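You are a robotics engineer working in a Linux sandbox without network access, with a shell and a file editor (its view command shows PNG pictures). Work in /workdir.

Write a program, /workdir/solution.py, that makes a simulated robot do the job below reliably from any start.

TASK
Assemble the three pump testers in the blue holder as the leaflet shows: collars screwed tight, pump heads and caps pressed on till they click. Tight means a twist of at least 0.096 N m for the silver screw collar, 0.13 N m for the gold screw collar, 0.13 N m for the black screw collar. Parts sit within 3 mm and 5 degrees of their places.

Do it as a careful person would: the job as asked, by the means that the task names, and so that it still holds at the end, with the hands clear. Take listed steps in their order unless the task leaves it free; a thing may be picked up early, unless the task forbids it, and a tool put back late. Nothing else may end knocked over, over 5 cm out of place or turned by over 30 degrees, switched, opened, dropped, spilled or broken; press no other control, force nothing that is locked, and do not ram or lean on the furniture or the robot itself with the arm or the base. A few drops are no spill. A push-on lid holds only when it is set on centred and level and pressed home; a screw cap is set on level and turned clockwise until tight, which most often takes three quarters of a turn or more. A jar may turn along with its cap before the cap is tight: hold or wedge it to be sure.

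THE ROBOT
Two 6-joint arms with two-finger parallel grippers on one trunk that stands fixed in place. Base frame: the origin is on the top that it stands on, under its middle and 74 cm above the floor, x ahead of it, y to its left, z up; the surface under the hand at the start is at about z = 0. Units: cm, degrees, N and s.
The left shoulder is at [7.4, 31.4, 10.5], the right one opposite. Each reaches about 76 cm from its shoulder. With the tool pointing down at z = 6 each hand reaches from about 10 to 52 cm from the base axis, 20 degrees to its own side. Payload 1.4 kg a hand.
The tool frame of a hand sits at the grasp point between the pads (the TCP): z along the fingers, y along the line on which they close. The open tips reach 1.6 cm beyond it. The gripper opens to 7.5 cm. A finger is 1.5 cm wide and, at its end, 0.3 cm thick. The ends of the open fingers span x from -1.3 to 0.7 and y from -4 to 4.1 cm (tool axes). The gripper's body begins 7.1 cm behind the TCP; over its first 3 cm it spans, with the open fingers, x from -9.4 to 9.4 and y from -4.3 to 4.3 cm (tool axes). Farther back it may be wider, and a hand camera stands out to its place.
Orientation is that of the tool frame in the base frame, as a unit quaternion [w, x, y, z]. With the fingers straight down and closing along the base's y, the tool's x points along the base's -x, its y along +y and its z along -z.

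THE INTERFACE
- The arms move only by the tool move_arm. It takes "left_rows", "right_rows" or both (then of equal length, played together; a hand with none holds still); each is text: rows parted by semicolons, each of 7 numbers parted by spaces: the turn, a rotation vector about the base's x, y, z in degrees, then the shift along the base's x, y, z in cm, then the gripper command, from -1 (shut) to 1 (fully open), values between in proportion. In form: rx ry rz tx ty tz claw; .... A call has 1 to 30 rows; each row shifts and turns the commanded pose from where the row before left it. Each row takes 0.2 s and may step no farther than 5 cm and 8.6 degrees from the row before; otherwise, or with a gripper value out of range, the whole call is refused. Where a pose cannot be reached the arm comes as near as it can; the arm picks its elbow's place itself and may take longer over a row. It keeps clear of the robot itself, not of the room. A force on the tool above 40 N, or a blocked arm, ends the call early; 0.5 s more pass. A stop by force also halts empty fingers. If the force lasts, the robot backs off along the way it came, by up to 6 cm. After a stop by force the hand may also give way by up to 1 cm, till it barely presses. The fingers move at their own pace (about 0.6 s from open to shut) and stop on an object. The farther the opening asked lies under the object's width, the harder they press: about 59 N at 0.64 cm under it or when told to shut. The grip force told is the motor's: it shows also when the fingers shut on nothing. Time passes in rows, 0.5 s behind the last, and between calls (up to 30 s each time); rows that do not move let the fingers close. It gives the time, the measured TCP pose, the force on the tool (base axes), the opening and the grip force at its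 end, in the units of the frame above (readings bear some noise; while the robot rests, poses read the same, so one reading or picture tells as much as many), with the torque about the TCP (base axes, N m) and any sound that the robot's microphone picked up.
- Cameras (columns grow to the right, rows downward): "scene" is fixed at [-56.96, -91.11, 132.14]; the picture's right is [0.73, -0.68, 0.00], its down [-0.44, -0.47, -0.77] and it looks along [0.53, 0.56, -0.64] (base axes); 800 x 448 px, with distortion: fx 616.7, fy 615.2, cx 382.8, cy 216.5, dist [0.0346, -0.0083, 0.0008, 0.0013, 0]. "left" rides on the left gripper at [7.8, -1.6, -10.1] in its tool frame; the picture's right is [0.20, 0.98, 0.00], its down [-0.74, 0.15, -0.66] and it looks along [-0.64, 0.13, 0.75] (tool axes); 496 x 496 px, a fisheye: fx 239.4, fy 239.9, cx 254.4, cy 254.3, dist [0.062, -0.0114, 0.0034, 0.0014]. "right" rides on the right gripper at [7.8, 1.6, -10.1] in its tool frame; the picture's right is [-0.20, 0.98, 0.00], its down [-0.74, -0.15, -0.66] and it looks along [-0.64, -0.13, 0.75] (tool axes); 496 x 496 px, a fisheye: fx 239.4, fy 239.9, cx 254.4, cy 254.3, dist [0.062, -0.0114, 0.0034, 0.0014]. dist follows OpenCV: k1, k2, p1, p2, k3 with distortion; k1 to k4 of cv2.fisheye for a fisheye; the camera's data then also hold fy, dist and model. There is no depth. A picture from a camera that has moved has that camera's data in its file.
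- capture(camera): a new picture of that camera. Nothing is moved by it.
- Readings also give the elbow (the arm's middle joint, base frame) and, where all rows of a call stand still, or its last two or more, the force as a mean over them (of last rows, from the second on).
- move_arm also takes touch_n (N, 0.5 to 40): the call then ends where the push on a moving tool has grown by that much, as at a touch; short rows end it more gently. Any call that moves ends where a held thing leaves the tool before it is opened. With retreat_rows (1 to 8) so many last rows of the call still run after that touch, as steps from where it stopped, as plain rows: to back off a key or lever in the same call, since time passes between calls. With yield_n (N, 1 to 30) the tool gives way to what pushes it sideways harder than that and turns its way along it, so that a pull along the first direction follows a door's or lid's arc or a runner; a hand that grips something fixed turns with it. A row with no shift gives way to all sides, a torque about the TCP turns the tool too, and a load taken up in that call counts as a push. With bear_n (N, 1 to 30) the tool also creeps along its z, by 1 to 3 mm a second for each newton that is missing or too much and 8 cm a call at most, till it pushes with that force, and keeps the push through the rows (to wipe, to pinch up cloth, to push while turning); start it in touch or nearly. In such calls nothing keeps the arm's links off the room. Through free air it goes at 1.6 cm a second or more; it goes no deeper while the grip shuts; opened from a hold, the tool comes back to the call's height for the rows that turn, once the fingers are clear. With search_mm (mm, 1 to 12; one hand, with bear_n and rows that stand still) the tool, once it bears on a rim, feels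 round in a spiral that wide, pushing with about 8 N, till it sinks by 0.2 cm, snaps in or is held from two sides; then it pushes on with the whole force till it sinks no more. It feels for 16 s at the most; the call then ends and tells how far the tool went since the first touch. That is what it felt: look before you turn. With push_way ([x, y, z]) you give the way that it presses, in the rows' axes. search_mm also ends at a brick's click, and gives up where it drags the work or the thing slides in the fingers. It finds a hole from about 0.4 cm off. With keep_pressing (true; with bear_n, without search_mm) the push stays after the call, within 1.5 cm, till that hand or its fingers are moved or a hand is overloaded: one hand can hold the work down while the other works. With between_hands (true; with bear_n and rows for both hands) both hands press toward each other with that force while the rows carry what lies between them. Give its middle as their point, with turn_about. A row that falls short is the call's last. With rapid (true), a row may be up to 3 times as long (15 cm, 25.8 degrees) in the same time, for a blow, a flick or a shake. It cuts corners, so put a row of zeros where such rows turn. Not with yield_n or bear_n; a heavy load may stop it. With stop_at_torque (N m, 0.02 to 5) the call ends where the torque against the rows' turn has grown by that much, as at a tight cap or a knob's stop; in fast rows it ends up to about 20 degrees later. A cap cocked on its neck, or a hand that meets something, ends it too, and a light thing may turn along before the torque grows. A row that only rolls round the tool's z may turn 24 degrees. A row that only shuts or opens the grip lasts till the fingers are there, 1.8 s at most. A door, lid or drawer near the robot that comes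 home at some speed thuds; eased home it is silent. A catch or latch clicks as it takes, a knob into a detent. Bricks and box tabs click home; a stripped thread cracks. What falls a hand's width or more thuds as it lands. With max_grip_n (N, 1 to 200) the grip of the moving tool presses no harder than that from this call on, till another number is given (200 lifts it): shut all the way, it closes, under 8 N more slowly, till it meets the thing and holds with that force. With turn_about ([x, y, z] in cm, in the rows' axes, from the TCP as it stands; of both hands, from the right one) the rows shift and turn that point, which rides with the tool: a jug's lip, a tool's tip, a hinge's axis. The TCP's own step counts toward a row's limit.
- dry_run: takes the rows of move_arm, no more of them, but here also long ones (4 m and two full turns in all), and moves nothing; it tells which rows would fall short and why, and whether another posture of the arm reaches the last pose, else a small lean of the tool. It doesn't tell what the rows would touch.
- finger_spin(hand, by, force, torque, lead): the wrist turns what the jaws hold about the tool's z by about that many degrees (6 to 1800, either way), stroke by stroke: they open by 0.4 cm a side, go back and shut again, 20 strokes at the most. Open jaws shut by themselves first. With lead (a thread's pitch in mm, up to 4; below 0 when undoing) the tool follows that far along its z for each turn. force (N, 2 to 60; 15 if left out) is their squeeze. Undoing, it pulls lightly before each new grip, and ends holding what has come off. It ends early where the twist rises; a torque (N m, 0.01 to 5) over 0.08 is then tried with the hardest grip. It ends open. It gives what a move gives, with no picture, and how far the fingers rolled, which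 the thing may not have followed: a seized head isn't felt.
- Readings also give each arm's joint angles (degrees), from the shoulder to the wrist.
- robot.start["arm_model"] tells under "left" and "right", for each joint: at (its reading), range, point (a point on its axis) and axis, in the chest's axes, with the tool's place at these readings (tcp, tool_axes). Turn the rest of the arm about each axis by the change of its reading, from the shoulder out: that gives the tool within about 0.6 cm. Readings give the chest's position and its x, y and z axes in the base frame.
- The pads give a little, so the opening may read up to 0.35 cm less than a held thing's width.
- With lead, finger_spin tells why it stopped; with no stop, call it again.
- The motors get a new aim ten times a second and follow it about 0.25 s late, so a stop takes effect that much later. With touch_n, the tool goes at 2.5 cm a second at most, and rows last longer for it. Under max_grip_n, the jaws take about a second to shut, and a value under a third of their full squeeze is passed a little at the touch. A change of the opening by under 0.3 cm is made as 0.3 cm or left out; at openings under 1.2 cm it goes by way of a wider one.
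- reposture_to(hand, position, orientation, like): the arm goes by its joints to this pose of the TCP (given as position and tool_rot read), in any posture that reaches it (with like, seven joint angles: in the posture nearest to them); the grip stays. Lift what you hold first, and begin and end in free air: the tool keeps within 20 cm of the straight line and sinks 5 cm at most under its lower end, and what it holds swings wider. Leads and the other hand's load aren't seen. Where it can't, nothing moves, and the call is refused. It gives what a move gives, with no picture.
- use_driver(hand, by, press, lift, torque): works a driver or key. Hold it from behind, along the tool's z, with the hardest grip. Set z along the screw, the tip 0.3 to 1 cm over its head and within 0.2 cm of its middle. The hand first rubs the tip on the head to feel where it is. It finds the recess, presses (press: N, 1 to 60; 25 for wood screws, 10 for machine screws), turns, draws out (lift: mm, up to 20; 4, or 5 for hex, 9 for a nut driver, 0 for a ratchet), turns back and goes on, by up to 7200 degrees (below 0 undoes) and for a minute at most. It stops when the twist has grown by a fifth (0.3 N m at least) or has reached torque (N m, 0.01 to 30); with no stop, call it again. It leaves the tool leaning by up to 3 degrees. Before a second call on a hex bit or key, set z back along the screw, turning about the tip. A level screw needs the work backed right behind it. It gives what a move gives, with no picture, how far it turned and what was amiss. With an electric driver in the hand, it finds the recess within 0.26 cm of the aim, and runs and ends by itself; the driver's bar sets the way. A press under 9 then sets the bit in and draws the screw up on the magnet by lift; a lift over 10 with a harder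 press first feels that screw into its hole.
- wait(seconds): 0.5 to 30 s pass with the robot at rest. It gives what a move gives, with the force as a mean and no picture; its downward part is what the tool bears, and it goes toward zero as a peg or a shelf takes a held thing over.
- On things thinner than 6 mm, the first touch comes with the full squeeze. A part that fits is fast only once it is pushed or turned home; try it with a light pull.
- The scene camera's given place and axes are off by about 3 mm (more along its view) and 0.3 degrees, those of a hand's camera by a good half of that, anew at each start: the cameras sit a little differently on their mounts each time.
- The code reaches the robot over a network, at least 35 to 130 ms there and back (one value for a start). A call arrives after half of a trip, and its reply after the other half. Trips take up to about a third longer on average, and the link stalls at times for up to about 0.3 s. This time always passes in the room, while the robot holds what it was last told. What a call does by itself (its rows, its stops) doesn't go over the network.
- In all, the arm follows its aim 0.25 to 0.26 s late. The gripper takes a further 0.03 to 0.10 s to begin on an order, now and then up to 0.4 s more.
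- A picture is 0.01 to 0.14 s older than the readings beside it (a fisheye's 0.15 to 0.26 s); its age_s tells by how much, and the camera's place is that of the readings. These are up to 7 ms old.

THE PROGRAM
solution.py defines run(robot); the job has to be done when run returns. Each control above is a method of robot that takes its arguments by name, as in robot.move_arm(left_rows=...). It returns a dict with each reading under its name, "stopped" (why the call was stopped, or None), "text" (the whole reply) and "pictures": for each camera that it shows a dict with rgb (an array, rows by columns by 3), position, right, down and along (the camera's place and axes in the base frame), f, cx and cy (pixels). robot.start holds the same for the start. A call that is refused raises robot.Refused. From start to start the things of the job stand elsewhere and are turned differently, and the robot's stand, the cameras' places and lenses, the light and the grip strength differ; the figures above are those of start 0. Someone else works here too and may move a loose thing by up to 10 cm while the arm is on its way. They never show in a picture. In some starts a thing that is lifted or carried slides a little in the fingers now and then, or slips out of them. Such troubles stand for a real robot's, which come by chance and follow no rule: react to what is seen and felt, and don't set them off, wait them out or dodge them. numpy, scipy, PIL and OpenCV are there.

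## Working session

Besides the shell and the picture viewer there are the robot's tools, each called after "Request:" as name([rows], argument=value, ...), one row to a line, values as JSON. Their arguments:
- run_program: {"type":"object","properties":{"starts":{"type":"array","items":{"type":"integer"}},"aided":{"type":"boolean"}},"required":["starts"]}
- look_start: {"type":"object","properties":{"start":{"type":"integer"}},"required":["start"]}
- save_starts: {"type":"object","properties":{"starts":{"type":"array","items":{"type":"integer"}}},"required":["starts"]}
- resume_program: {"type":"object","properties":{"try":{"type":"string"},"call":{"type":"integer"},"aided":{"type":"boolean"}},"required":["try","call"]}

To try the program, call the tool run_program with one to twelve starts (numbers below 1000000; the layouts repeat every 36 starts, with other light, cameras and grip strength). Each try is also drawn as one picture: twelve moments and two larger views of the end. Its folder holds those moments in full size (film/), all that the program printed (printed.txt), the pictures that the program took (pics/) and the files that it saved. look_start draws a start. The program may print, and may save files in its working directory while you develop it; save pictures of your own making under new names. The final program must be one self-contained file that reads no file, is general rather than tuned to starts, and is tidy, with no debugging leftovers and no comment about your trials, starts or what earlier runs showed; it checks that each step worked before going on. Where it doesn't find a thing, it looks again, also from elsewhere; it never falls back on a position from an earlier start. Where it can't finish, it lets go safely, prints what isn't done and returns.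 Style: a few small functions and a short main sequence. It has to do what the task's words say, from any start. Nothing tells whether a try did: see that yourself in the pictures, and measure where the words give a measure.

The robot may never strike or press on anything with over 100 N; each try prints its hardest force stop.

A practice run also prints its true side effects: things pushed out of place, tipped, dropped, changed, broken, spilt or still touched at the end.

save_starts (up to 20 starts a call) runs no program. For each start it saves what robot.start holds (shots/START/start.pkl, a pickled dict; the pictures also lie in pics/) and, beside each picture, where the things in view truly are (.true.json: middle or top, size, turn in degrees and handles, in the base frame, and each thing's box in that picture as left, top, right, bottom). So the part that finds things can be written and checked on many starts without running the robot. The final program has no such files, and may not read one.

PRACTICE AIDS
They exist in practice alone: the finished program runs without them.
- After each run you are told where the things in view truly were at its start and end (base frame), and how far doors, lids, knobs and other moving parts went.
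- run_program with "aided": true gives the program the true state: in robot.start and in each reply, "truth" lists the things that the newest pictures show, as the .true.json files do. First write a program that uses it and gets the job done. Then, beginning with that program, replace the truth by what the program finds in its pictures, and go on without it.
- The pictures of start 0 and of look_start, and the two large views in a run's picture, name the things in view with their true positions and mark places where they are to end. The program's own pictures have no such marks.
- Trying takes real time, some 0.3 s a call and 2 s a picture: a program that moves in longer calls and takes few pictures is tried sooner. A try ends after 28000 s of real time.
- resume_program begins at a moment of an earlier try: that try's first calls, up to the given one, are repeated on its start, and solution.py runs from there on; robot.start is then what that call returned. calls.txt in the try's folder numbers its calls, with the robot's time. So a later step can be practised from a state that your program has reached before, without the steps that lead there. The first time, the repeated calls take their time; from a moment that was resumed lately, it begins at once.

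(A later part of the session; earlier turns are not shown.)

```bash
cd /workdir && ls && wc -l src/*.py && cat build.sh && cat ed.py && cat dev_solution.py
```

```text
__pycache__
a.txt
aid.py
b.txt
build.sh
cal1.py
cell0.pkl
cell19.pkl
cell33.pkl
cell6.pkl
cell8.pkl
cell8r.pkl
cells
core.py
crop.py
db.py
dev.py
dev_solution.py
dv.py
ed.py
edges.pkl
fake.py
geo.py
hold.py
j1.py
j2.py
j3.py
j4.py
j5.py
k1.py
k2.py
k3.py
k4.py
k5.py
k6.py
k7.py
k8.py
k9.py
kin.py
m1.py
m2.py
m3.py
m4.py
mem.txt
mkviews.py
mont.py
n1.py
n2.py
n3.py
n4.py
n5.py
n6.py
o1.txt
o2.txt
ov.py
p1.py
p1_030_start62.pkl
p1_031_start52.pkl
p2.py
p3.py
p3_030_start62.pkl
p3_031_start52.pkl
p4.py
p5.py
p6.py
pa1.py
pa2.py
pa3.py
pa4.py
pa5.py
pics
plotl.py
poses.pkl
poses2.pkl
q1.py
q2.py
q3.py
q4.py
q5.py
r1.py
r1a.pkl
r1b.pkl
r2.py
r3.py
r4.py
runs
s1.pkl
s1.py
s10.py
s11.py
s2.py
s3.pkl
s3.py
s4.pkl
s4.py
s5.py
s6.py
s7.py
s8.py
s9.py
shots
shotsdb.py
solution.py
src
src_old1
src_old10
src_old2
src_old3
src_old4
src_old5
src_old6
src_old7
src_old8
src_old9
start0
t1.py
t2.py
t3.py
t4.py
t5.py
t6.py
t7.py
t8.py
t9.py
tr.py
truth.py
u1.py
u10.py
u11.py
u12.py
u13.py
u2.py
u3.py
u4.py
u5.py
u6.py
u7.py
u8.py
u9.py
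v
views.pkl
w1.py
w10.pkl
w10.py
w11.py
w12.py
w13.py
w14.py
w15.py
w2.py
w3.py
w4.py
w5.py
w6.py
w7.py
w8.py
w9.py
xp.py
z1.py
z10.py
z2.py
z3.py
z4.py
z5.pkl
z5.py
z6.py
z7.py
z8.py
z9.py
   332 src/a_base.py
   326 src/b_arm.py
   333 src/c_cell.py
   186 src/d_parts.py
   224 src/e_sight.py
   192 src/f_plan.py
   362 src/g_skills.py
   126 src/h_main.py
  2081 total
cd /workdir; cat src/[a-z]_*.py > core.py
def sub(path,old,new,count=1):
    s=open(path).read()
    assert s.count(old)>=1,(path,old)
    assert count!=1 or s.count(old)==1,(path,old,s.count(old))
    open(path,'w').write(s.replace(old,new))
A,B,C,D,E,F,G,H=[f'src/{n}.py' for n in 'a_base b_arm c_cell d_parts e_sight f_plan g_skills h_main'.split()]
import sys;sys.path.insert(0,'/workdir')
import core,tr
run=tr.guard(core.run)
```

```bash
cd /workdir && cat src/a_base.py src/b_arm.py
```

```text
"""Assemble the three pump testers in the blue holder, step by step as the leaflet shows.

Both arms first calibrate themselves by looking at the holder. The loose parts are found with
the hand cameras, looked at again just before each grasp, and checked after each step.
Units: cm, radians, N. Joint angles follow the right arm's sign convention for both arms.
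"""
import re
from dataclasses import dataclass, field
from itertools import combinations, islice, product

import cv2
import numpy as np
from scipy.ndimage import maximum_filter
from scipy.optimize import linear_sum_assignment
from scipy.sparse.csgraph import dijkstra
from scipy.spatial.transform import Rotation

DEG = np.pi / 180
UP = np.array([0.0, 0.0, 1.0])
RANDOM = np.random.default_rng(0)


class Trouble(Exception):
    """A step did not work out."""


class Hopeless(Exception):
    """There is no use in trying again."""


# ---------------------------------------------------------------- geometry

def turn(axis, angle):
    """Rotation matrices about the coordinate axis 0, 1 or 2."""
    angle = np.asarray(angle, float)
    i, j = (axis + 1) % 3, (axis + 2) % 3
    R = np.zeros(angle.shape + (3, 3))
    R[..., axis, axis] = 1
    R[..., i, i] = R[..., j, j] = np.cos(angle)
    R[..., j, i], R[..., i, j] = np.sin(angle), -np.sin(angle)
    return R


def exp(vector):
    return Rotation.from_rotvec(vector).as_matrix()


def log(R):
    return Rotation.from_matrix(R).as_rotvec()


def norm(v):
    return np.linalg.norm(v, axis=-1)


def unit(v):
    return v / np.maximum(norm(v), 1e-12)[..., None]


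def vec(*values):
    return np.array(values, float)


def sideways(shift):
    """A shift as a motion (shift, turn)."""
    return np.r_[shift, 0, 0, 0]


def grid(*axes):
    return np.array(list(product(*axes)), float)


def solve(residual, x, sigma, centre=None, robust=None, rounds=4):
    """Gauss-Newton with a Gaussian prior and Cauchy weights; gives x and its information."""
    centre = x if centre is None else centre
    for _ in range(rounds):
        r = residual(x)
        J = np.array([(residual(x + step) - r) * 1e3 for step in np.diag(sigma) * 1e-3]).T
        weight = 1 / (1 + (r / robust) ** 2) if robust else np.ones(len(r))
        H = (J.T * weight) @ J + np.eye(len(x))
        x = x - sigma * np.linalg.solve(H, J.T @ (weight * r) + (x - centre) / sigma)
    return x, H / np.outer(sigma, sigma)


# ---------------------------------------------------------------- kinematics

SIDE = {"left": 1, "right": -1}
DOWN = np.diag([-1.0, 1.0, -1.0])
LOWEST = vec(-140, -80, 12, -85, 22, -118) * DEG
HIGHEST = vec(140, 110, 168, 88, 158, 118) * DEG
UPPER_ARM, FOREARM, WRIST, TOOL = 26.4, vec(24.5, 0, 6), 7.4, vec(4.4, 0, 16.626)


def links(shoulder, q):
    """Origins and axes of the six links; the last are those of the tool."""
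    q1, q2, q3, q4, q5, q6 = np.moveaxis(q, -1, 0)
    R1 = turn(2, q1)
    R2, R3, R4 = (R1 @ turn(1, a) for a in (q2, q2 + q3 - np.pi / 2, q2 + q3 + q4 - np.pi))
    R5 = R4 @ turn(0, np.pi / 2 - q5)
    R6 = R5 @ DOWN @ turn(2, q6)
    steps = [np.broadcast_to(shoulder, R1.shape[:-1]), R1 @ vec(2, 0, 0),
             R2 @ UP * UPPER_ARM, R3 @ FOREARM, -R4 @ UP * WRIST, R6 @ TOOL]
    return np.cumsum(steps, axis=0), [R1, R2, R3, R4, R5, R6]


def forward(shoulder, q):
    P, R = links(shoulder, q)
    return P[5], R[5]


def inverse(shoulder, p, R):
    """Joint angles for tool poses; NaN where the arm is too short."""
    w = p - R @ TOOL - shoulder
    q1 = np.arctan2(w[..., 1], w[..., 0])
    local = turn(2, -q1) @ R
    pitch = np.arctan2(-local[..., 0, 2], -local[..., 2, 2])
    q5 = np.arccos(np.clip(local[..., 1, 2], -1, 1))
    rest = DOWN @ turn(0, q5 - np.pi / 2) @ turn(1, -pitch) @ local
    out = np.hypot(w[..., 0], w[..., 1]) - 2 + WRIST * np.sin(pitch)
    up = w[..., 2] + WRIST * np.cos(pitch)
    a, b = UPPER_ARM, norm(FOREARM)
    with np.errstate(invalid="ignore"):
        bend = np.arccos((out ** 2 + up ** 2 - a * a - b * b) / (2 * a * b))
    q2 = np.arctan2(out, up) - np.arctan2(b * np.sin(bend), a + b * np.cos(bend))
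    q3 = bend + np.arctan2(FOREARM[2], FOREARM[0])
    q6 = np.arctan2(rest[..., 1, 0], rest[..., 0, 0])
    return np.stack([q1, q2, q3, pitch + np.pi - q2 - q3, q5, q6], -1)


def jacobian(q, point=np.zeros(3)):
    """How a point of the tool shifts, and how the tool turns, with each joint."""
    P, R = links(np.zeros(3), q)
    axes = np.array([R[0][..., 2], *[R[1][..., 1]] * 3, -R[3][..., 0], R[5][..., 2]])
    shifts = np.cross(axes, P[5] + R[5] @ point - P[[0, 1, 2, 3, 4, 4]])
    return np.moveaxis(np.concatenate([shifts, axes], -1), 0, -1)


def gravity(q):
    """Rough torques of the arm's weight on its four middle joints (N m)."""
    P, R = links(np.zeros(3), q)
    masses = [(1.5, (P[1] + P[2]) / 2), (1.0, (P[2] + P[3]) / 2), (0.8, P[4] + R[3] @ vec(3, 0, 1)),
              (0.55, P[4] + R[5] @ vec(0.5, 0, 7))]
    axes = [R[0][..., 1]] * 3 + [-R[3][..., 0]]
    moments = [sum(0.098 * m * (at - P[j + 1]) for m, at in masses[j:]) for j in range(4)]
    return np.stack([(np.cross(UP, moment) * axis).sum(-1) for moment, axis in zip(moments, axes)], -1)


def attitude(yaw, tilt, roll=0.0):
    """Tool axes tilted from straight down toward `yaw`; the fingers close level but for the roll."""
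    return turn(2, yaw) @ turn(0, roll) @ turn(1, -np.asarray(tilt)) @ DOWN


# ---------------------------------------------------------------- collision model

FINGER = np.array([(x, y, z, r) for z, y, r, xs in (
    (1.35, 0.15, 0.27, (-0.35, 0.4)), (0.5, 0.25, 0.45, (-0.9, 0.3)), (-0.6, 0.3, 0.5, (-1.7, -0.7, 0.3)),
    (-2, 0.6, 0.8, (-2.5, -1.3, 0)), (-3.7, 0.9, 1.15, (-3.6, -1.9, -0.2)),
    (-5.7, 1.2, 1.6, (-5.4, -3, -0.5)), (-6.9, 1.2, 1.4, (-8,))) for x in xs])
PALM = np.array([(x, y, -8.4, 2.2) for x in (-7.4, -4.4, -1.2) for y in (-2.6, 0, 2.6)]
                + [(-4.4, 0, z, 3.2) for z in (-12, -15.5)])
BOOM = np.array([(1.5, -0.7, -12.6, 1.2), (5, -1.2, -12.5, 1.2), (8.4, -1.6, -10.8, 1.7), (10.3, -1.6, -12.3, 2.1)])
COLUMN = 4.4  # radius of an arm's foot
LIMBS = {1: [(0, 0, z, 4.6) for z in (9, 15, 21, 26.4)], 2: [(x, 0, 6, 4.2) for x in (4, 10, 16, 21)],
         3: [(0, 0, 0, 4.5), (3.5, 0, -2.5, 3.5), (4.5, 0, -7.4, 3.5), (7.3, 0, -7.4, 3.6)]}


def hand_balls(side, opening):
    finger = FINGER + vec(0, opening / 2, 0, 0)
    return np.vstack([BOOM * vec(1, side, 1, 1), finger, finger * vec(1, -1, 1, 1), PALM])


def arm_balls(shoulder, q, hand):
    """Centres (n, balls, 3) and radii of the balls that cover the limbs and then the hand."""
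    P, R = links(shoulder, q)
    sets = [(k, np.array(balls)) for k, balls in LIMBS.items()] + [(5, hand)]
    centres = [P[k][:, None] + balls[:, :3] @ R[k].transpose(0, 2, 1) for k, balls in sets]
    return np.concatenate(centres, 1), np.concatenate([balls[:, 3] for _, balls in sets])


@dataclass
class Solid:
    """A box whose upright edges are rounded by `radius`; with no width it is a cylinder."""
    centre: np.ndarray
    half: np.ndarray
    radius: float = 0.0
    R: np.ndarray = field(default_factory=lambda: np.eye(3))

    def distance(self, points):
        d = np.abs((points - self.centre) @ self.R) - self.half
        flat = np.hypot(np.maximum(d[..., 0], 0), np.maximum(d[..., 1], 0)) - self.radius
        return np.hypot(np.maximum(flat, 0), np.maximum(d[..., 2], 0))

    def moved(self, p, R):
        return Solid(p + R @ self.centre, self.half, self.radius, R @ self.R)


def box(low, high):
    return Solid(np.add(low, high) / 2, np.subtract(high, low) / 2)


def post(x, y, radius, top, foot=0.0):
    return Solid(vec(x, y, (foot + top) / 2), vec(0, 0, (top - foot) / 2), radius)


def clearance(shoulder, q, hand, solids):
    """How far the arm stays from the solids, the table and itself, at each posture."""
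    centres, radii = arm_balls(shoulder, q, hand)
    limbs = sum(map(len, LIMBS.values()))
    free = ((centres[..., 2] - radii) * np.where(radii < 0.5, 5, 1.4)).min(1)
    column = post(*shoulder[:2], COLUMN, 14)
    free = np.minimum(free, (column.distance(centres[:, limbs:]) - radii[limbs:]).min(1))
    between = norm(centres[:, limbs + 2:, None][:, ::2] - centres[:, None, :8])
    free = np.minimum(free, 1 + 2 * (between - radii[limbs + 2::2, None] - radii[:8]).min((1, 2)))
    low, high = centres.min((0, 1)) - 8, centres.max((0, 1)) + 8
    for solid in solids:
        if norm(solid.centre - np.clip(solid.centre, low, high)) < norm(solid.half) + solid.radius:
            free = np.minimum(free, (solid.distance(centres) - radii).min(1))
    return free


# The controller keeps a hand clear of both arms. Roughly, it sees the hand as these balls, and
# the arms as rows of (link, solid, skin); the last row counts for the other arm only.
GUARDED_FINGER = np.array([(-0.4, -1.7, 0.45, 1.7), (0.55, -0.45, 1.2, 0.85), (-2.5, 0.65, 0.05, 0.25),
                           (-3.6, 0.6, -1.15, 0.35), (-4.75, 0.05, -2.8, 0.95)])
GUARDED_PALM = np.array([(-7.75, 2.55, -6.55, 2.55), (-4.2, 2.1, -6.35, 2.75), (0.05, 3.35, -5.65, 1.45),
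                         (-0.25, 1.85, -3.05, 1.9), (-0.7, 3.15, -7.85, 1.7), (-4.6, 0.3, -14.1, 3.3)])
GUARDED_BOOM = np.array([(8.8, -2.2, -9.55, 1.4), (11.05, -2.25, -13.85, 1.4), (8, -0.35, -10.7, 0.55)])
KEEP_OUT = ((0, Solid(vec(-0.1, 0, -8.15), vec(0.45, 7.35, 3.1), 3.4), 0), (1, Solid(vec(0.9, 0, -0.5), vec(0, 0, 0.2)), 5.25),
            (1, Solid(vec(2.6, 0, -0.1), vec(1.15, 0, 0.75), 1.5), 1.05), (2, Solid(vec(0.35, 0, 13.3), vec(0.5, 1.4, 13)), 1.9),
            (2, Solid(vec(0.2, 0, 26.2), vec(0, 2.1, 0)), 3.6), (3, Solid(vec(11.8, 0, 6), vec(12, 1, 0)), 3.1))
PARKED = vec(55, -42, 120, 55, 90, 0) * DEG


def parked(side):
    return PARKED * vec(side, 1, 1, 1, 1, 1)


def allowed_room(side, motors, opening):
    """About how far a hand stays from where the controller stops it, at its own arm or at the other, parked one."""
    half = np.vstack([GUARDED_FINGER + vec(0, opening / 2, 0, 0), GUARDED_PALM])
    hand = np.vstack([half, half * vec(1, -1, 1, 1), GUARDED_BOOM * vec(1, side, 1, 1)])
    p, R = forward(np.zeros(3), motors)
    centres, room = p[:, None] + hand[:, :3] @ R.transpose(0, 2, 1), []
    for points, posture, rows in (centres, motors, KEEP_OUT[:-1]), (centres + vec(0, 60 * side, 0), parked(-side)[None], KEEP_OUT):
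        P, R = links(np.zeros(3), posture)
        local = [points] + [(points - P[k][:, None]) @ R[k] for k in range(3)]
        room += [(solid.distance(local[link]) - hand[:, 3]).min(1) - skin for link, solid, skin in rows]
    return np.min(room, 0)


ROBOT_SOLIDS = [post(0, 0, 5.3, 11), Solid(vec(-7.5, 0, 33), vec(0, 0, 25), 4, turn(1, -0.32)),
                box((2.4, 20, 0), (9.6, 40, 0.5)), box((2.4, -40, 0), (9.6, -20, 0.5))]


# ---------------------------------------------------------------- cameras

class View:
    """A hand camera's picture with its fisheye lens and the pose (R, t) from which it was taken."""

    def __init__(self, picture):
        self.rgb = np.asarray(picture["rgb"], np.float32)
        self.R = np.array([picture[key] for key in ("right", "down", "along")]).T
        self.t = np.array(picture["position"], float)
        self.focal, self.middle = vec(picture["f"], picture["fy"]), vec(picture["cx"], picture["cy"])
        self.bend, self.field, self.wood = [*picture["dist"][3::-1], 1], None, None

    def lens(self, X):
        """Pixels of points in the camera's own frame."""
        r = np.hypot(X[..., 0], X[..., 1]) + 1e-9
        angle = np.arctan2(r, X[..., 2])
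        return X[..., :2] * (angle * np.polyval(self.bend, angle * angle) / r)[..., None] * self.focal + self.middle

    def project(self, points):
        return self.lens((points - self.t) @ self.R)

    def rays(self, pixels):
        """Directions of pixels in the camera's own frame."""
        flat = (pixels - self.middle) / self.focal
        angle = bent = norm(flat)
        for _ in range(10):
            angle = bent / np.polyval(self.bend, angle * angle)
        return np.concatenate([unit(flat) * np.sin(angle)[..., None], np.cos(angle)[..., None]], -1)


def sample(image, pixels):
    """Values of an image at pixels of any shape; zero outside."""
    flat = pixels.reshape(-1, 2).astype(np.float32)
    padded = np.resize(flat, (len(flat) // 1024 + 1, 1024, 2))
    values = cv2.remap(image, padded, None, cv2.INTER_LINEAR)
    return values.reshape(-1, *image.shape[2:])[:len(flat)].reshape(*pixels.shape[:-1], *image.shape[2:])


def blueness(rgb):
    return (rgb[..., 2] - rgb[..., 0]) / (rgb[..., 2] + rgb[..., 0] + 12)


def outline(corners, counts, inward=1):
    """Edge marks round a flat polygon: rows of (point, direction along, direction to the inside)."""
    corners = np.array(corners, float)
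    normal = unit(np.cross(corners[1] - corners[0], corners[2] - corners[1]))
    marks = []
    for a, b, n in zip(corners, np.roll(corners, -1, 0), counts):
        along = unit(b - a)
        marks += [(a + (b - a) * (i + 1) / (n + 1), along, inward * np.cross(normal, along)) for i in range(n)]
    return np.array(marks)


def rectangle(x0, x1, y0, y1, z):
    return [(x0, y0, z), (x1, y0, z), (x1, y1, z), (x0, y1, z)]


def edge_normals(view, marks):
    """Pixels of edge marks (in the camera's frame) and the image normals that point inside."""
    at = view.lens(marks[:, 0])
    along, inside = (view.lens(marks[:, 0] + 0.01 * marks[:, i]) - at for i in (1, 2))
    normal = unit(along[:, ::-1] * vec(-1, 1))
    return at, normal * np.where((normal * inside).sum(1) < 0, -1, 1)[:, None]


def profiles(image, at, normal, reach):
    """Image values along the normals, in quarter pixels from -reach - 2 to reach + 2."""
    steps = np.arange(-reach - 2, reach + 2.01, 0.25)
    line = at[:, None] + steps[:, None] * normal[:, None]
    return np.mean([sample(image, line + k * (normal[:, ::-1] * vec(-1, 1))[:, None]) for k in (-0.8, 0, 0.8)], 0)


def steepest(strength, reach):
    """Place (pixels along the normal) and height of the peak of each row of edge strengths."""
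    k = np.clip(strength.argmax(1), 1, strength.shape[1] - 2)
    a, b, c = (strength[np.arange(len(k)), k + i] for i in (-1, 0, 1))
    offset = (k + np.clip(0.5 * (a - c) / (a - 2 * b + c - 1e-6), -1, 1)) / 4 - reach
    return offset, np.where(np.abs(offset) < reach - 0.3, b, 0)


# ---------------------------------------------------------------- one arm

# A calibration holds the joints' zero and scale errors, their sag per N m, the turn and the
# shift of the camera on its mount, and the shift of the shoulder.
CALIBRATION_MEAN = np.r_[np.zeros(12), vec(0.05, 0.2, 0.2, 0.6) * DEG, np.zeros(9)]
CALIBRATION_SIGMA = np.r_[[2.5 * DEG] * 6, 0.002, 0.008, [0.004] * 3, 0.002, vec(0.05, 0.15, 0.3, 0.4) * DEG,
                          [0.2 * DEG] * 3, [0.16] * 3, 0.8, 0.4, 0.5]
FULL_OPENING = 7.5
GRIP = vec(0, 0, 0.9)  # the point between the fingertips that holds a part
STIFFNESS = vec(80, 80, 80, 10, 10, 10)  # N m per radian
< truncated lines 345-371 >
...   """Takes a reply's readings; the tool's pose refines the coarsely rounded joint angles."""
        self.reply, self.width = reply, reply[self.name + "_width"]
        self.clicked |= bool(re.search("snap|click", str(reply.get("heard"))))
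        self.force = np.array(reply[self.name + "_contact_force"])
        self.moment = np.array(reply[self.name + "_moment"])
        q = np.delete(reply[self.name + "_joint angles"], 2) * DEG
        if self.side > 0:
            q = q * vec(-1, 1, 1, 1, -1, -1) + vec(0, 0, 0, 0, np.pi, 0)
        J = jacobian(q)[:3]
        miss = reply[self.name + "_position"] - forward(self.nominal, q)[0]
        self.motors = q + J.T @ np.linalg.solve(J @ J.T + 400 * np.eye(3), miss)

    @property
    def shoulder(self):
        return self.nominal + self.calibration[22:]

    @staticmethod
    def error(q, calibration):
        sag = gravity(q) * calibration[12:16]
        return calibration[:6] + (q - (LOWEST + HIGHEST) / 2) * calibration[6:12] + sag @ np.eye(6)[1:5]

    @property
    def is_parked(self):
        return np.abs(self.joints() - parked(self.side)).max() < 8 * DEG

    def joints(self):
        return self.motors + self.error(self.motors, self.calibration)

    def pose(self):
        return forward(self.shoulder, self.joints())

    def to_motors(self, q):
        return q - self.error(q - self.error(q, self.calibration), self.calibration)

    def camera_mount(self, calibration=None):
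        calibration = self.calibration if calibration is None else calibration
        return self.mount[0] + calibration[19:22], self.mount[1] @ exp(calibration[16:19])

    def camera(self, motors, calibration):
        p, R = forward(self.nominal + calibration[22:], motors + self.error(motors, calibration))
        t, M = self.camera_mount(calibration)
        return R @ M, p + R @ t

    def look(self):
        self.read(self.robot.wait(seconds=0.5))
        view = View(self.robot.capture(camera=self.name)["pictures"][self.name])
        view.arm, view.motors, view.width, view.edges = self, self.motors, self.width, []
        view.R, view.t = self.camera(self.motors, self.calibration)
        return view

    def hold(self, part):
        """Notes how a part sits in the fingers now; `held` is a copy of it in the tool's frame."""
        p, R = self.pose()
        self.part, self.held, self.held_width = part, part.placed(-p @ R, R.T), self.width

    def bringing(self, goal, height=0.0):
        """The tool's pose that brings the held part to a height above a goal."""
        R = goal.R @ self.held.R.T
        return goal.p - R @ self.held.p + height * UP, R

    @property
    def tip(self):
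        return self.held.p if self.part else GRIP

    @property
    def span(self):
        return max(self.opening, self.width)

    def clearance(self, q, solids):
        """How far postures keep the arm, with what it holds, from the solids and from the controller's limits."""
        hand = np.vstack([hand_balls(self.side, self.span)] + ([self.held.balls()] if self.part else []))
        return np.minimum(clearance(self.shoulder, q, hand, solids), 1.3 * allowed_room(self.side, self.to_motors(q), self.span))

    def slack(self, q):
        """How far postures stay from the joints' ends and from the stretched elbow (radians)."""
        motors = self.to_motors(q)
        slack = np.minimum(motors - LOWEST, HIGHEST - motors).min(-1)
        return np.nan_to_num(np.minimum(slack, motors[..., 2] - 32 * DEG), nan=-1) - 1.5 * DEG

    def strength(self, q, opening):
        """How hard postures can press down before their aims lie where the controller does not follow them."""
        motors, bearing, able, strength = self.to_motors(q), self.bearing(q, 1), True, np.zeros(len(q))
        for force in PRESSES:
            aims = motors + self.bias + force * bearing
            able &= norm(forward(self.nominal, aims)[0] - forward(self.nominal, motors)[0]) < 10.8
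            able &= (np.minimum(aims - LOWEST, HIGHEST - aims).min(-1) > -2 * DEG) & (allowed_room(self.side, aims, opening) > 0)
            strength[able] = force
        return strength

    def send(self, aims, **options):
        """Plays motor aims as rows; tells whether the arm was stopped."""
        stopped = any(self.call(aims[i:i + 30], options) for i in range(0, len(aims), 30))
        if part := self.part:
            part.go(self.held.placed(*self.pose()))
            if self.width < self.held_width - 0.4:
                self.part = None
                raise part.lost("slipped out of the fingers", fell=True)
        return stopped

    def rows(self, aims, opening):
        """The steps from the present aim through more aims, and the argument that tells them to the robot."""
        p, R = forward(self.nominal, np.vstack([self.aim, aims]))
        steps = np.c_[log(R[1:] @ R[:-1].transpose(0, 2, 1)) / DEG, np.diff(p, axis=0)]
        claw = np.clip(2 * opening / FULL_OPENING - 1, -1, 1)
        return steps, {self.name + "_rows": ";".join(" ".join(f"{v:.4f}" for v in (*step, claw)) for step in steps)}

    def barred(self, aims, opening):
        """The numbers of the aims at which a dry run has the arm meet the robot itself."""
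        tight = np.argsort(allowed_room(self.side, aims, opening))[:16]
        tried = np.unique(np.r_[tight, np.linspace(0, len(aims) - 1, 14).astype(int)]) if len(aims) > 30 else np.arange(len(aims))
        try:
            text = self.robot.dry_run(**self.rows(aims[tried], opening)[1])["text"]
        except self.robot.Refused:
            return []
        short = re.search(r"short: row ([\d, ]+)[^(]*\([^)]*would meet", text)
        return [tried[int(k) - 1] for k in re.findall(r"\d+", short[1])] if short else []

    def call(self, aims, options):
        """Makes one call of rows, and keeps track of where it leaves the motors' aim."""
        path, (steps, rows) = np.vstack([self.aim, aims]), self.rows(aims, self.opening)
        try:
            self.read(self.robot.move_arm(**rows, **options))
        except self.robot.Refused as refusal:
            raise Trouble(f"a move was refused: {refusal}") from refusal
        self.aim = self.motors + self.bias if self.reply["stopped"] else path[-1]
        if short := re.search(r"out of reach.*row (\d+):.*by ([\d.]+) cm and ([\d.]+) deg", self.reply["text"]):
            k, shift, angle = int(short[1]), float(short[2]), float(short[3])
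            lack = (shift + 0.2 * angle) / (norm(steps[k - 1, 3:]) + 0.2 * norm(steps[k - 1, :3]) + 1e-9)
            self.aim = path[k] + min(lack, 1) * (path[k - 1] - path[k])
        stopped = bool(short or self.reply["stopped"])
        self.adrift |= stopped or allowed_room(self.side, path, self.span).min() < 0.4
        return stopped

    def play(self, aims, pace=3.5, rest=1):
        """Runs through motor aims in rows no longer than `pace` cm, then rests."""
        path = np.vstack([self.aim, aims])
        p, R = forward(self.shoulder, path)
        turns = norm(log(R[1:] @ R[:-1].transpose(0, 2, 1))) / DEG
        effort = np.maximum(norm(np.diff(p, axis=0)) / pace, turns / min(7.5, 3 * pace))
        along = np.r_[0, np.cumsum(effort + 1e-9)]
        marks = np.linspace(0, along[-1], int(np.ceil(along[-1])) + 1)[1:]
        rows = np.array([np.interp(marks, along, joint) for joint in path.T]).T
        return self.send(np.vstack([rows] + [path[-1]] * rest))

    def swing(self, q):
        """Goes to motor angles by a straight line in the joints."""
        return self.play(np.linspace(self.aim, q, 40)[1:])

    def bearing(self, q, force):
        """How far the aims have to lie off for the tip to press down."""
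        return -force / 100 * jacobian(q, self.tip)[..., 2, :] / STIFFNESS

    def aims_to(self, p, R, pace, force):
        """Motor aims along a straight line to a true pose, where the tip presses down with a force."""
        q = self.to_motors(inverse(self.shoulder, p, R))
        if np.isfinite(q).all():
            (p0, p1), (R0, R1) = forward(self.nominal, np.array([self.aim, q + self.bias + self.bearing(q, force)]))
            rows = int(max(norm(p1 - p0) / pace, norm(log(R1 @ R0.T)) / (2 * DEG))) + 1
            s = np.linspace(0, 1, rows + 1)[1:, None]
            q = inverse(self.nominal, p0 + s * (p1 - p0), exp(s * log(R1 @ R0.T)) @ R0)
        if np.isnan(q).any():
            raise Trouble("a straight move leaves the arm's reach")
        return np.clip(q, LOWEST, HIGHEST)

    def tremble(self, aims, fade):
        """Plays aims with a tremor on them, which frees the joints from their friction."""
        J, tremors = jacobian(aims[-1], self.tip), SIGNS * friction(aims[-1])
        tremor = tremors[np.argmin(norm(tremors @ J.T * vec(1, 1, 1, 6, 6, 6)))]
        tremor *= min(1, 1.3 * DEG / norm(J[3:] @ tremor))
        swing = np.r_[[2.0] * len(aims), fade]
        swing[1::2] *= -1
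        for share in (1, 0.5, 0.2):
            path = np.clip(np.vstack([aims] + [aims[-1]] * len(fade)) + share * swing[:, None] * tremor, LOWEST, HIGHEST)
            if allowed_room(self.side, path, self.span).min() > 1.2 or not self.barred(path, self.opening):
                break
        return self.send(path)

    def line(self, p, R, pace=0.9, force=0.0, fade=FADE):
        return self.tremble(self.aims_to(p, R, pace, force), fade)

    def push(self, p, R, force):
        return self.send(self.aims_to(p, R, 0.9, force))

    def orbit(self, axis, p, R, start, end, force=0.0):
        """Takes the tool, from a pose turned by `start`, round an upright axis through a point."""
        T = turn(2, np.linspace(start, end, int(abs(end - start) / (3 * DEG)) + 3))
        q = self.to_motors(inverse(self.shoulder, axis + T @ (p - axis), T @ R))
        lead = np.tanh(np.gradient(q, axis=0) / abs(end - start) * len(q) * 60) * friction(q[-1])
        aims = q + self.bias + lead + self.bearing(q, force)
        return self.play(np.clip(aims, LOWEST, HIGHEST), 2.5, 0)

    def regain(self):
        """Stops and the controller's limits leave the motors' aim unknown; at rest in free air, the joints show it."""
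        if self.adrift:
            self.tremble(self.aim[None], FADE)
            self.aim, self.bias, self.doubt, self.adrift = self.motors, np.zeros(6), 1.0, False

    def lift(self, height):
        """Goes straight up, as far as the arm reaches."""
        p, R = self.pose()
        places = p + np.linspace(0, height, 9)[:, None] * UP
        places = places[self.slack(inverse(self.shoulder, places, R)) > -DEG]
        if len(places):
            self.line(places[-1], R, fade=[0])
        self.regain()

    def miss(self, p, R):
        """The shift of the tip and the turn that are lacking to a pose of the tool."""
        p0, R0 = self.pose()
        return np.r_[p + R @ self.tip - p0 - R0 @ self.tip, log(R @ R0.T)]

    def settle(self, p, R, within=0.07, tries=4):
        """In free air, brings the tip onto its place, and learns by how much the joints rest off their aims."""
        for _ in range(tries):
            if self.line(p, R):
                break
            miss = self.miss(p, R)
            bias = self.bias + self.doubt * np.clip(np.linalg.solve(jacobian(self.joints(), self.tip), miss), -DEG, DEG)
            self.bias, self.doubt = np.clip(bias, -DEG, DEG), 0.5
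            self.aim = self.aim + self.bias - bias  # more than that means that the aim is not where it was thought
            if norm(miss * vec(1, 1, 0.4, 4, 4, 4)) < within:
                break
        self.adrift |= norm(self.miss(p, R)[:3]) > 0.5

    def grip(self, opening, force=None):
        """Sets the opening; shutting is done with a limit on the force."""
        self.opening, self.part = opening, None if opening else self.part
        self.send([self.aim] * (4 if force else 2), **({"max_grip_n": force} if force else {}))

    def waypoints(self, ends):
        """Postures above two postures and, at random, above the way between them."""
        share = np.r_[[0, 1] * 3, RANDOM.uniform(0, 1, 400)][:, None]
        p, R = forward(self.shoulder, ends[0] + share * (ends[1] - ends[0]))
        p[:6, 2] += (3, 3, 6, 6, 10, 10)
        p[6:] += np.c_[RANDOM.normal(0, 7, (400, 2)), RANDOM.uniform(0, 1, 400) * np.maximum(32 - p[6:, 2], 3)]
        R[6:] = turn(2, RANDOM.normal(0, 0.4, 400)) @ R[6:]
        q = inverse(self.shoulder, p, R)
        q = q[np.isfinite(q).all(1)]
        return np.clip(q, LOWEST + 8 * DEG, HIGHEST - 8 * DEG)

    def route(self, goal, solids, margin):
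        """Motor aims along a free way to a posture, from a lazily checked road map; or None."""
        ends = np.array([self.joints(), goal])
        at_ends = self.clearance(ends, solids)

        def free(q):
            need = [np.maximum(room - 0.3 + 0.25 * norm((q - end) * LEVERS), min(room - 0.05, 0)) for end, room in zip(ends, at_ends)]
            return (upright(q) > lowest) & (self.clearance(q, solids) >= np.minimum(np.minimum(*need), margin))

        def upright(q):
            full = self.part and self.part.kind == "bottle"
            return forward(self.shoulder, q)[1][:, 2] @ self.held.R[:, 2] if full else np.ones(len(q))

        def leg(i, j):
            if (i, j) not in legs:
                steps = np.linspace(nodes[i], nodes[j], int(length[i, j] / 1.2) + 3)[1:]
                legs[i, j] = np.clip(self.to_motors(steps) + self.bias, LOWEST, HIGHEST) if free(steps[:-1]).all() else None
            return legs[i, j]

        lowest = upright(ends).min() - 0.1
        nodes = self.waypoints(ends)
        nodes = np.vstack([ends, nodes[free(nodes)][:80]])
        length, legs, dry_runs = norm((nodes[:, None] - nodes) * LEVERS), {}, 0
        for _ in range(300):
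            before = dijkstra(length + 4 * (length > 0), indices=1, return_predecessors=True)[1]
            if before[0] < 0 or dry_runs > 12:
                break
            way = [(0, before[0])]
            while (i := way[-1][1]) != 1:
                way.append((i, before[i]))
            if not (blocked := next((pair for pair in way if leg(*pair) is None), None)):
                aims, dry_runs = np.vstack([legs[pair] for pair in way]), dry_runs + 1
                if not (barred := self.barred(aims, self.opening)):
                    return aims
                blocked = [pair for pair in way for _ in legs[pair]][barred[0]]
            length[blocked] = length[blocked[::-1]] = 0
        return None

    def travel(self, p, R, solids):
        self.regain()
        for margin in (2.2, 1.3, 0.7):
            aims = self.route(inverse(self.shoulder, p, R), solids, margin)
            if aims is not None:
                self.doubt = 1.0
                if self.play(aims, 3.5 if margin > 2 else 2) and (self.reply["stopped"] or norm(self.miss(p, R)[:3]) > 1.5):
                    raise Trouble(f"the {self.name} arm was stopped on its way")
                return
        raise Trouble(f"no free way for the {self.name} arm")
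```

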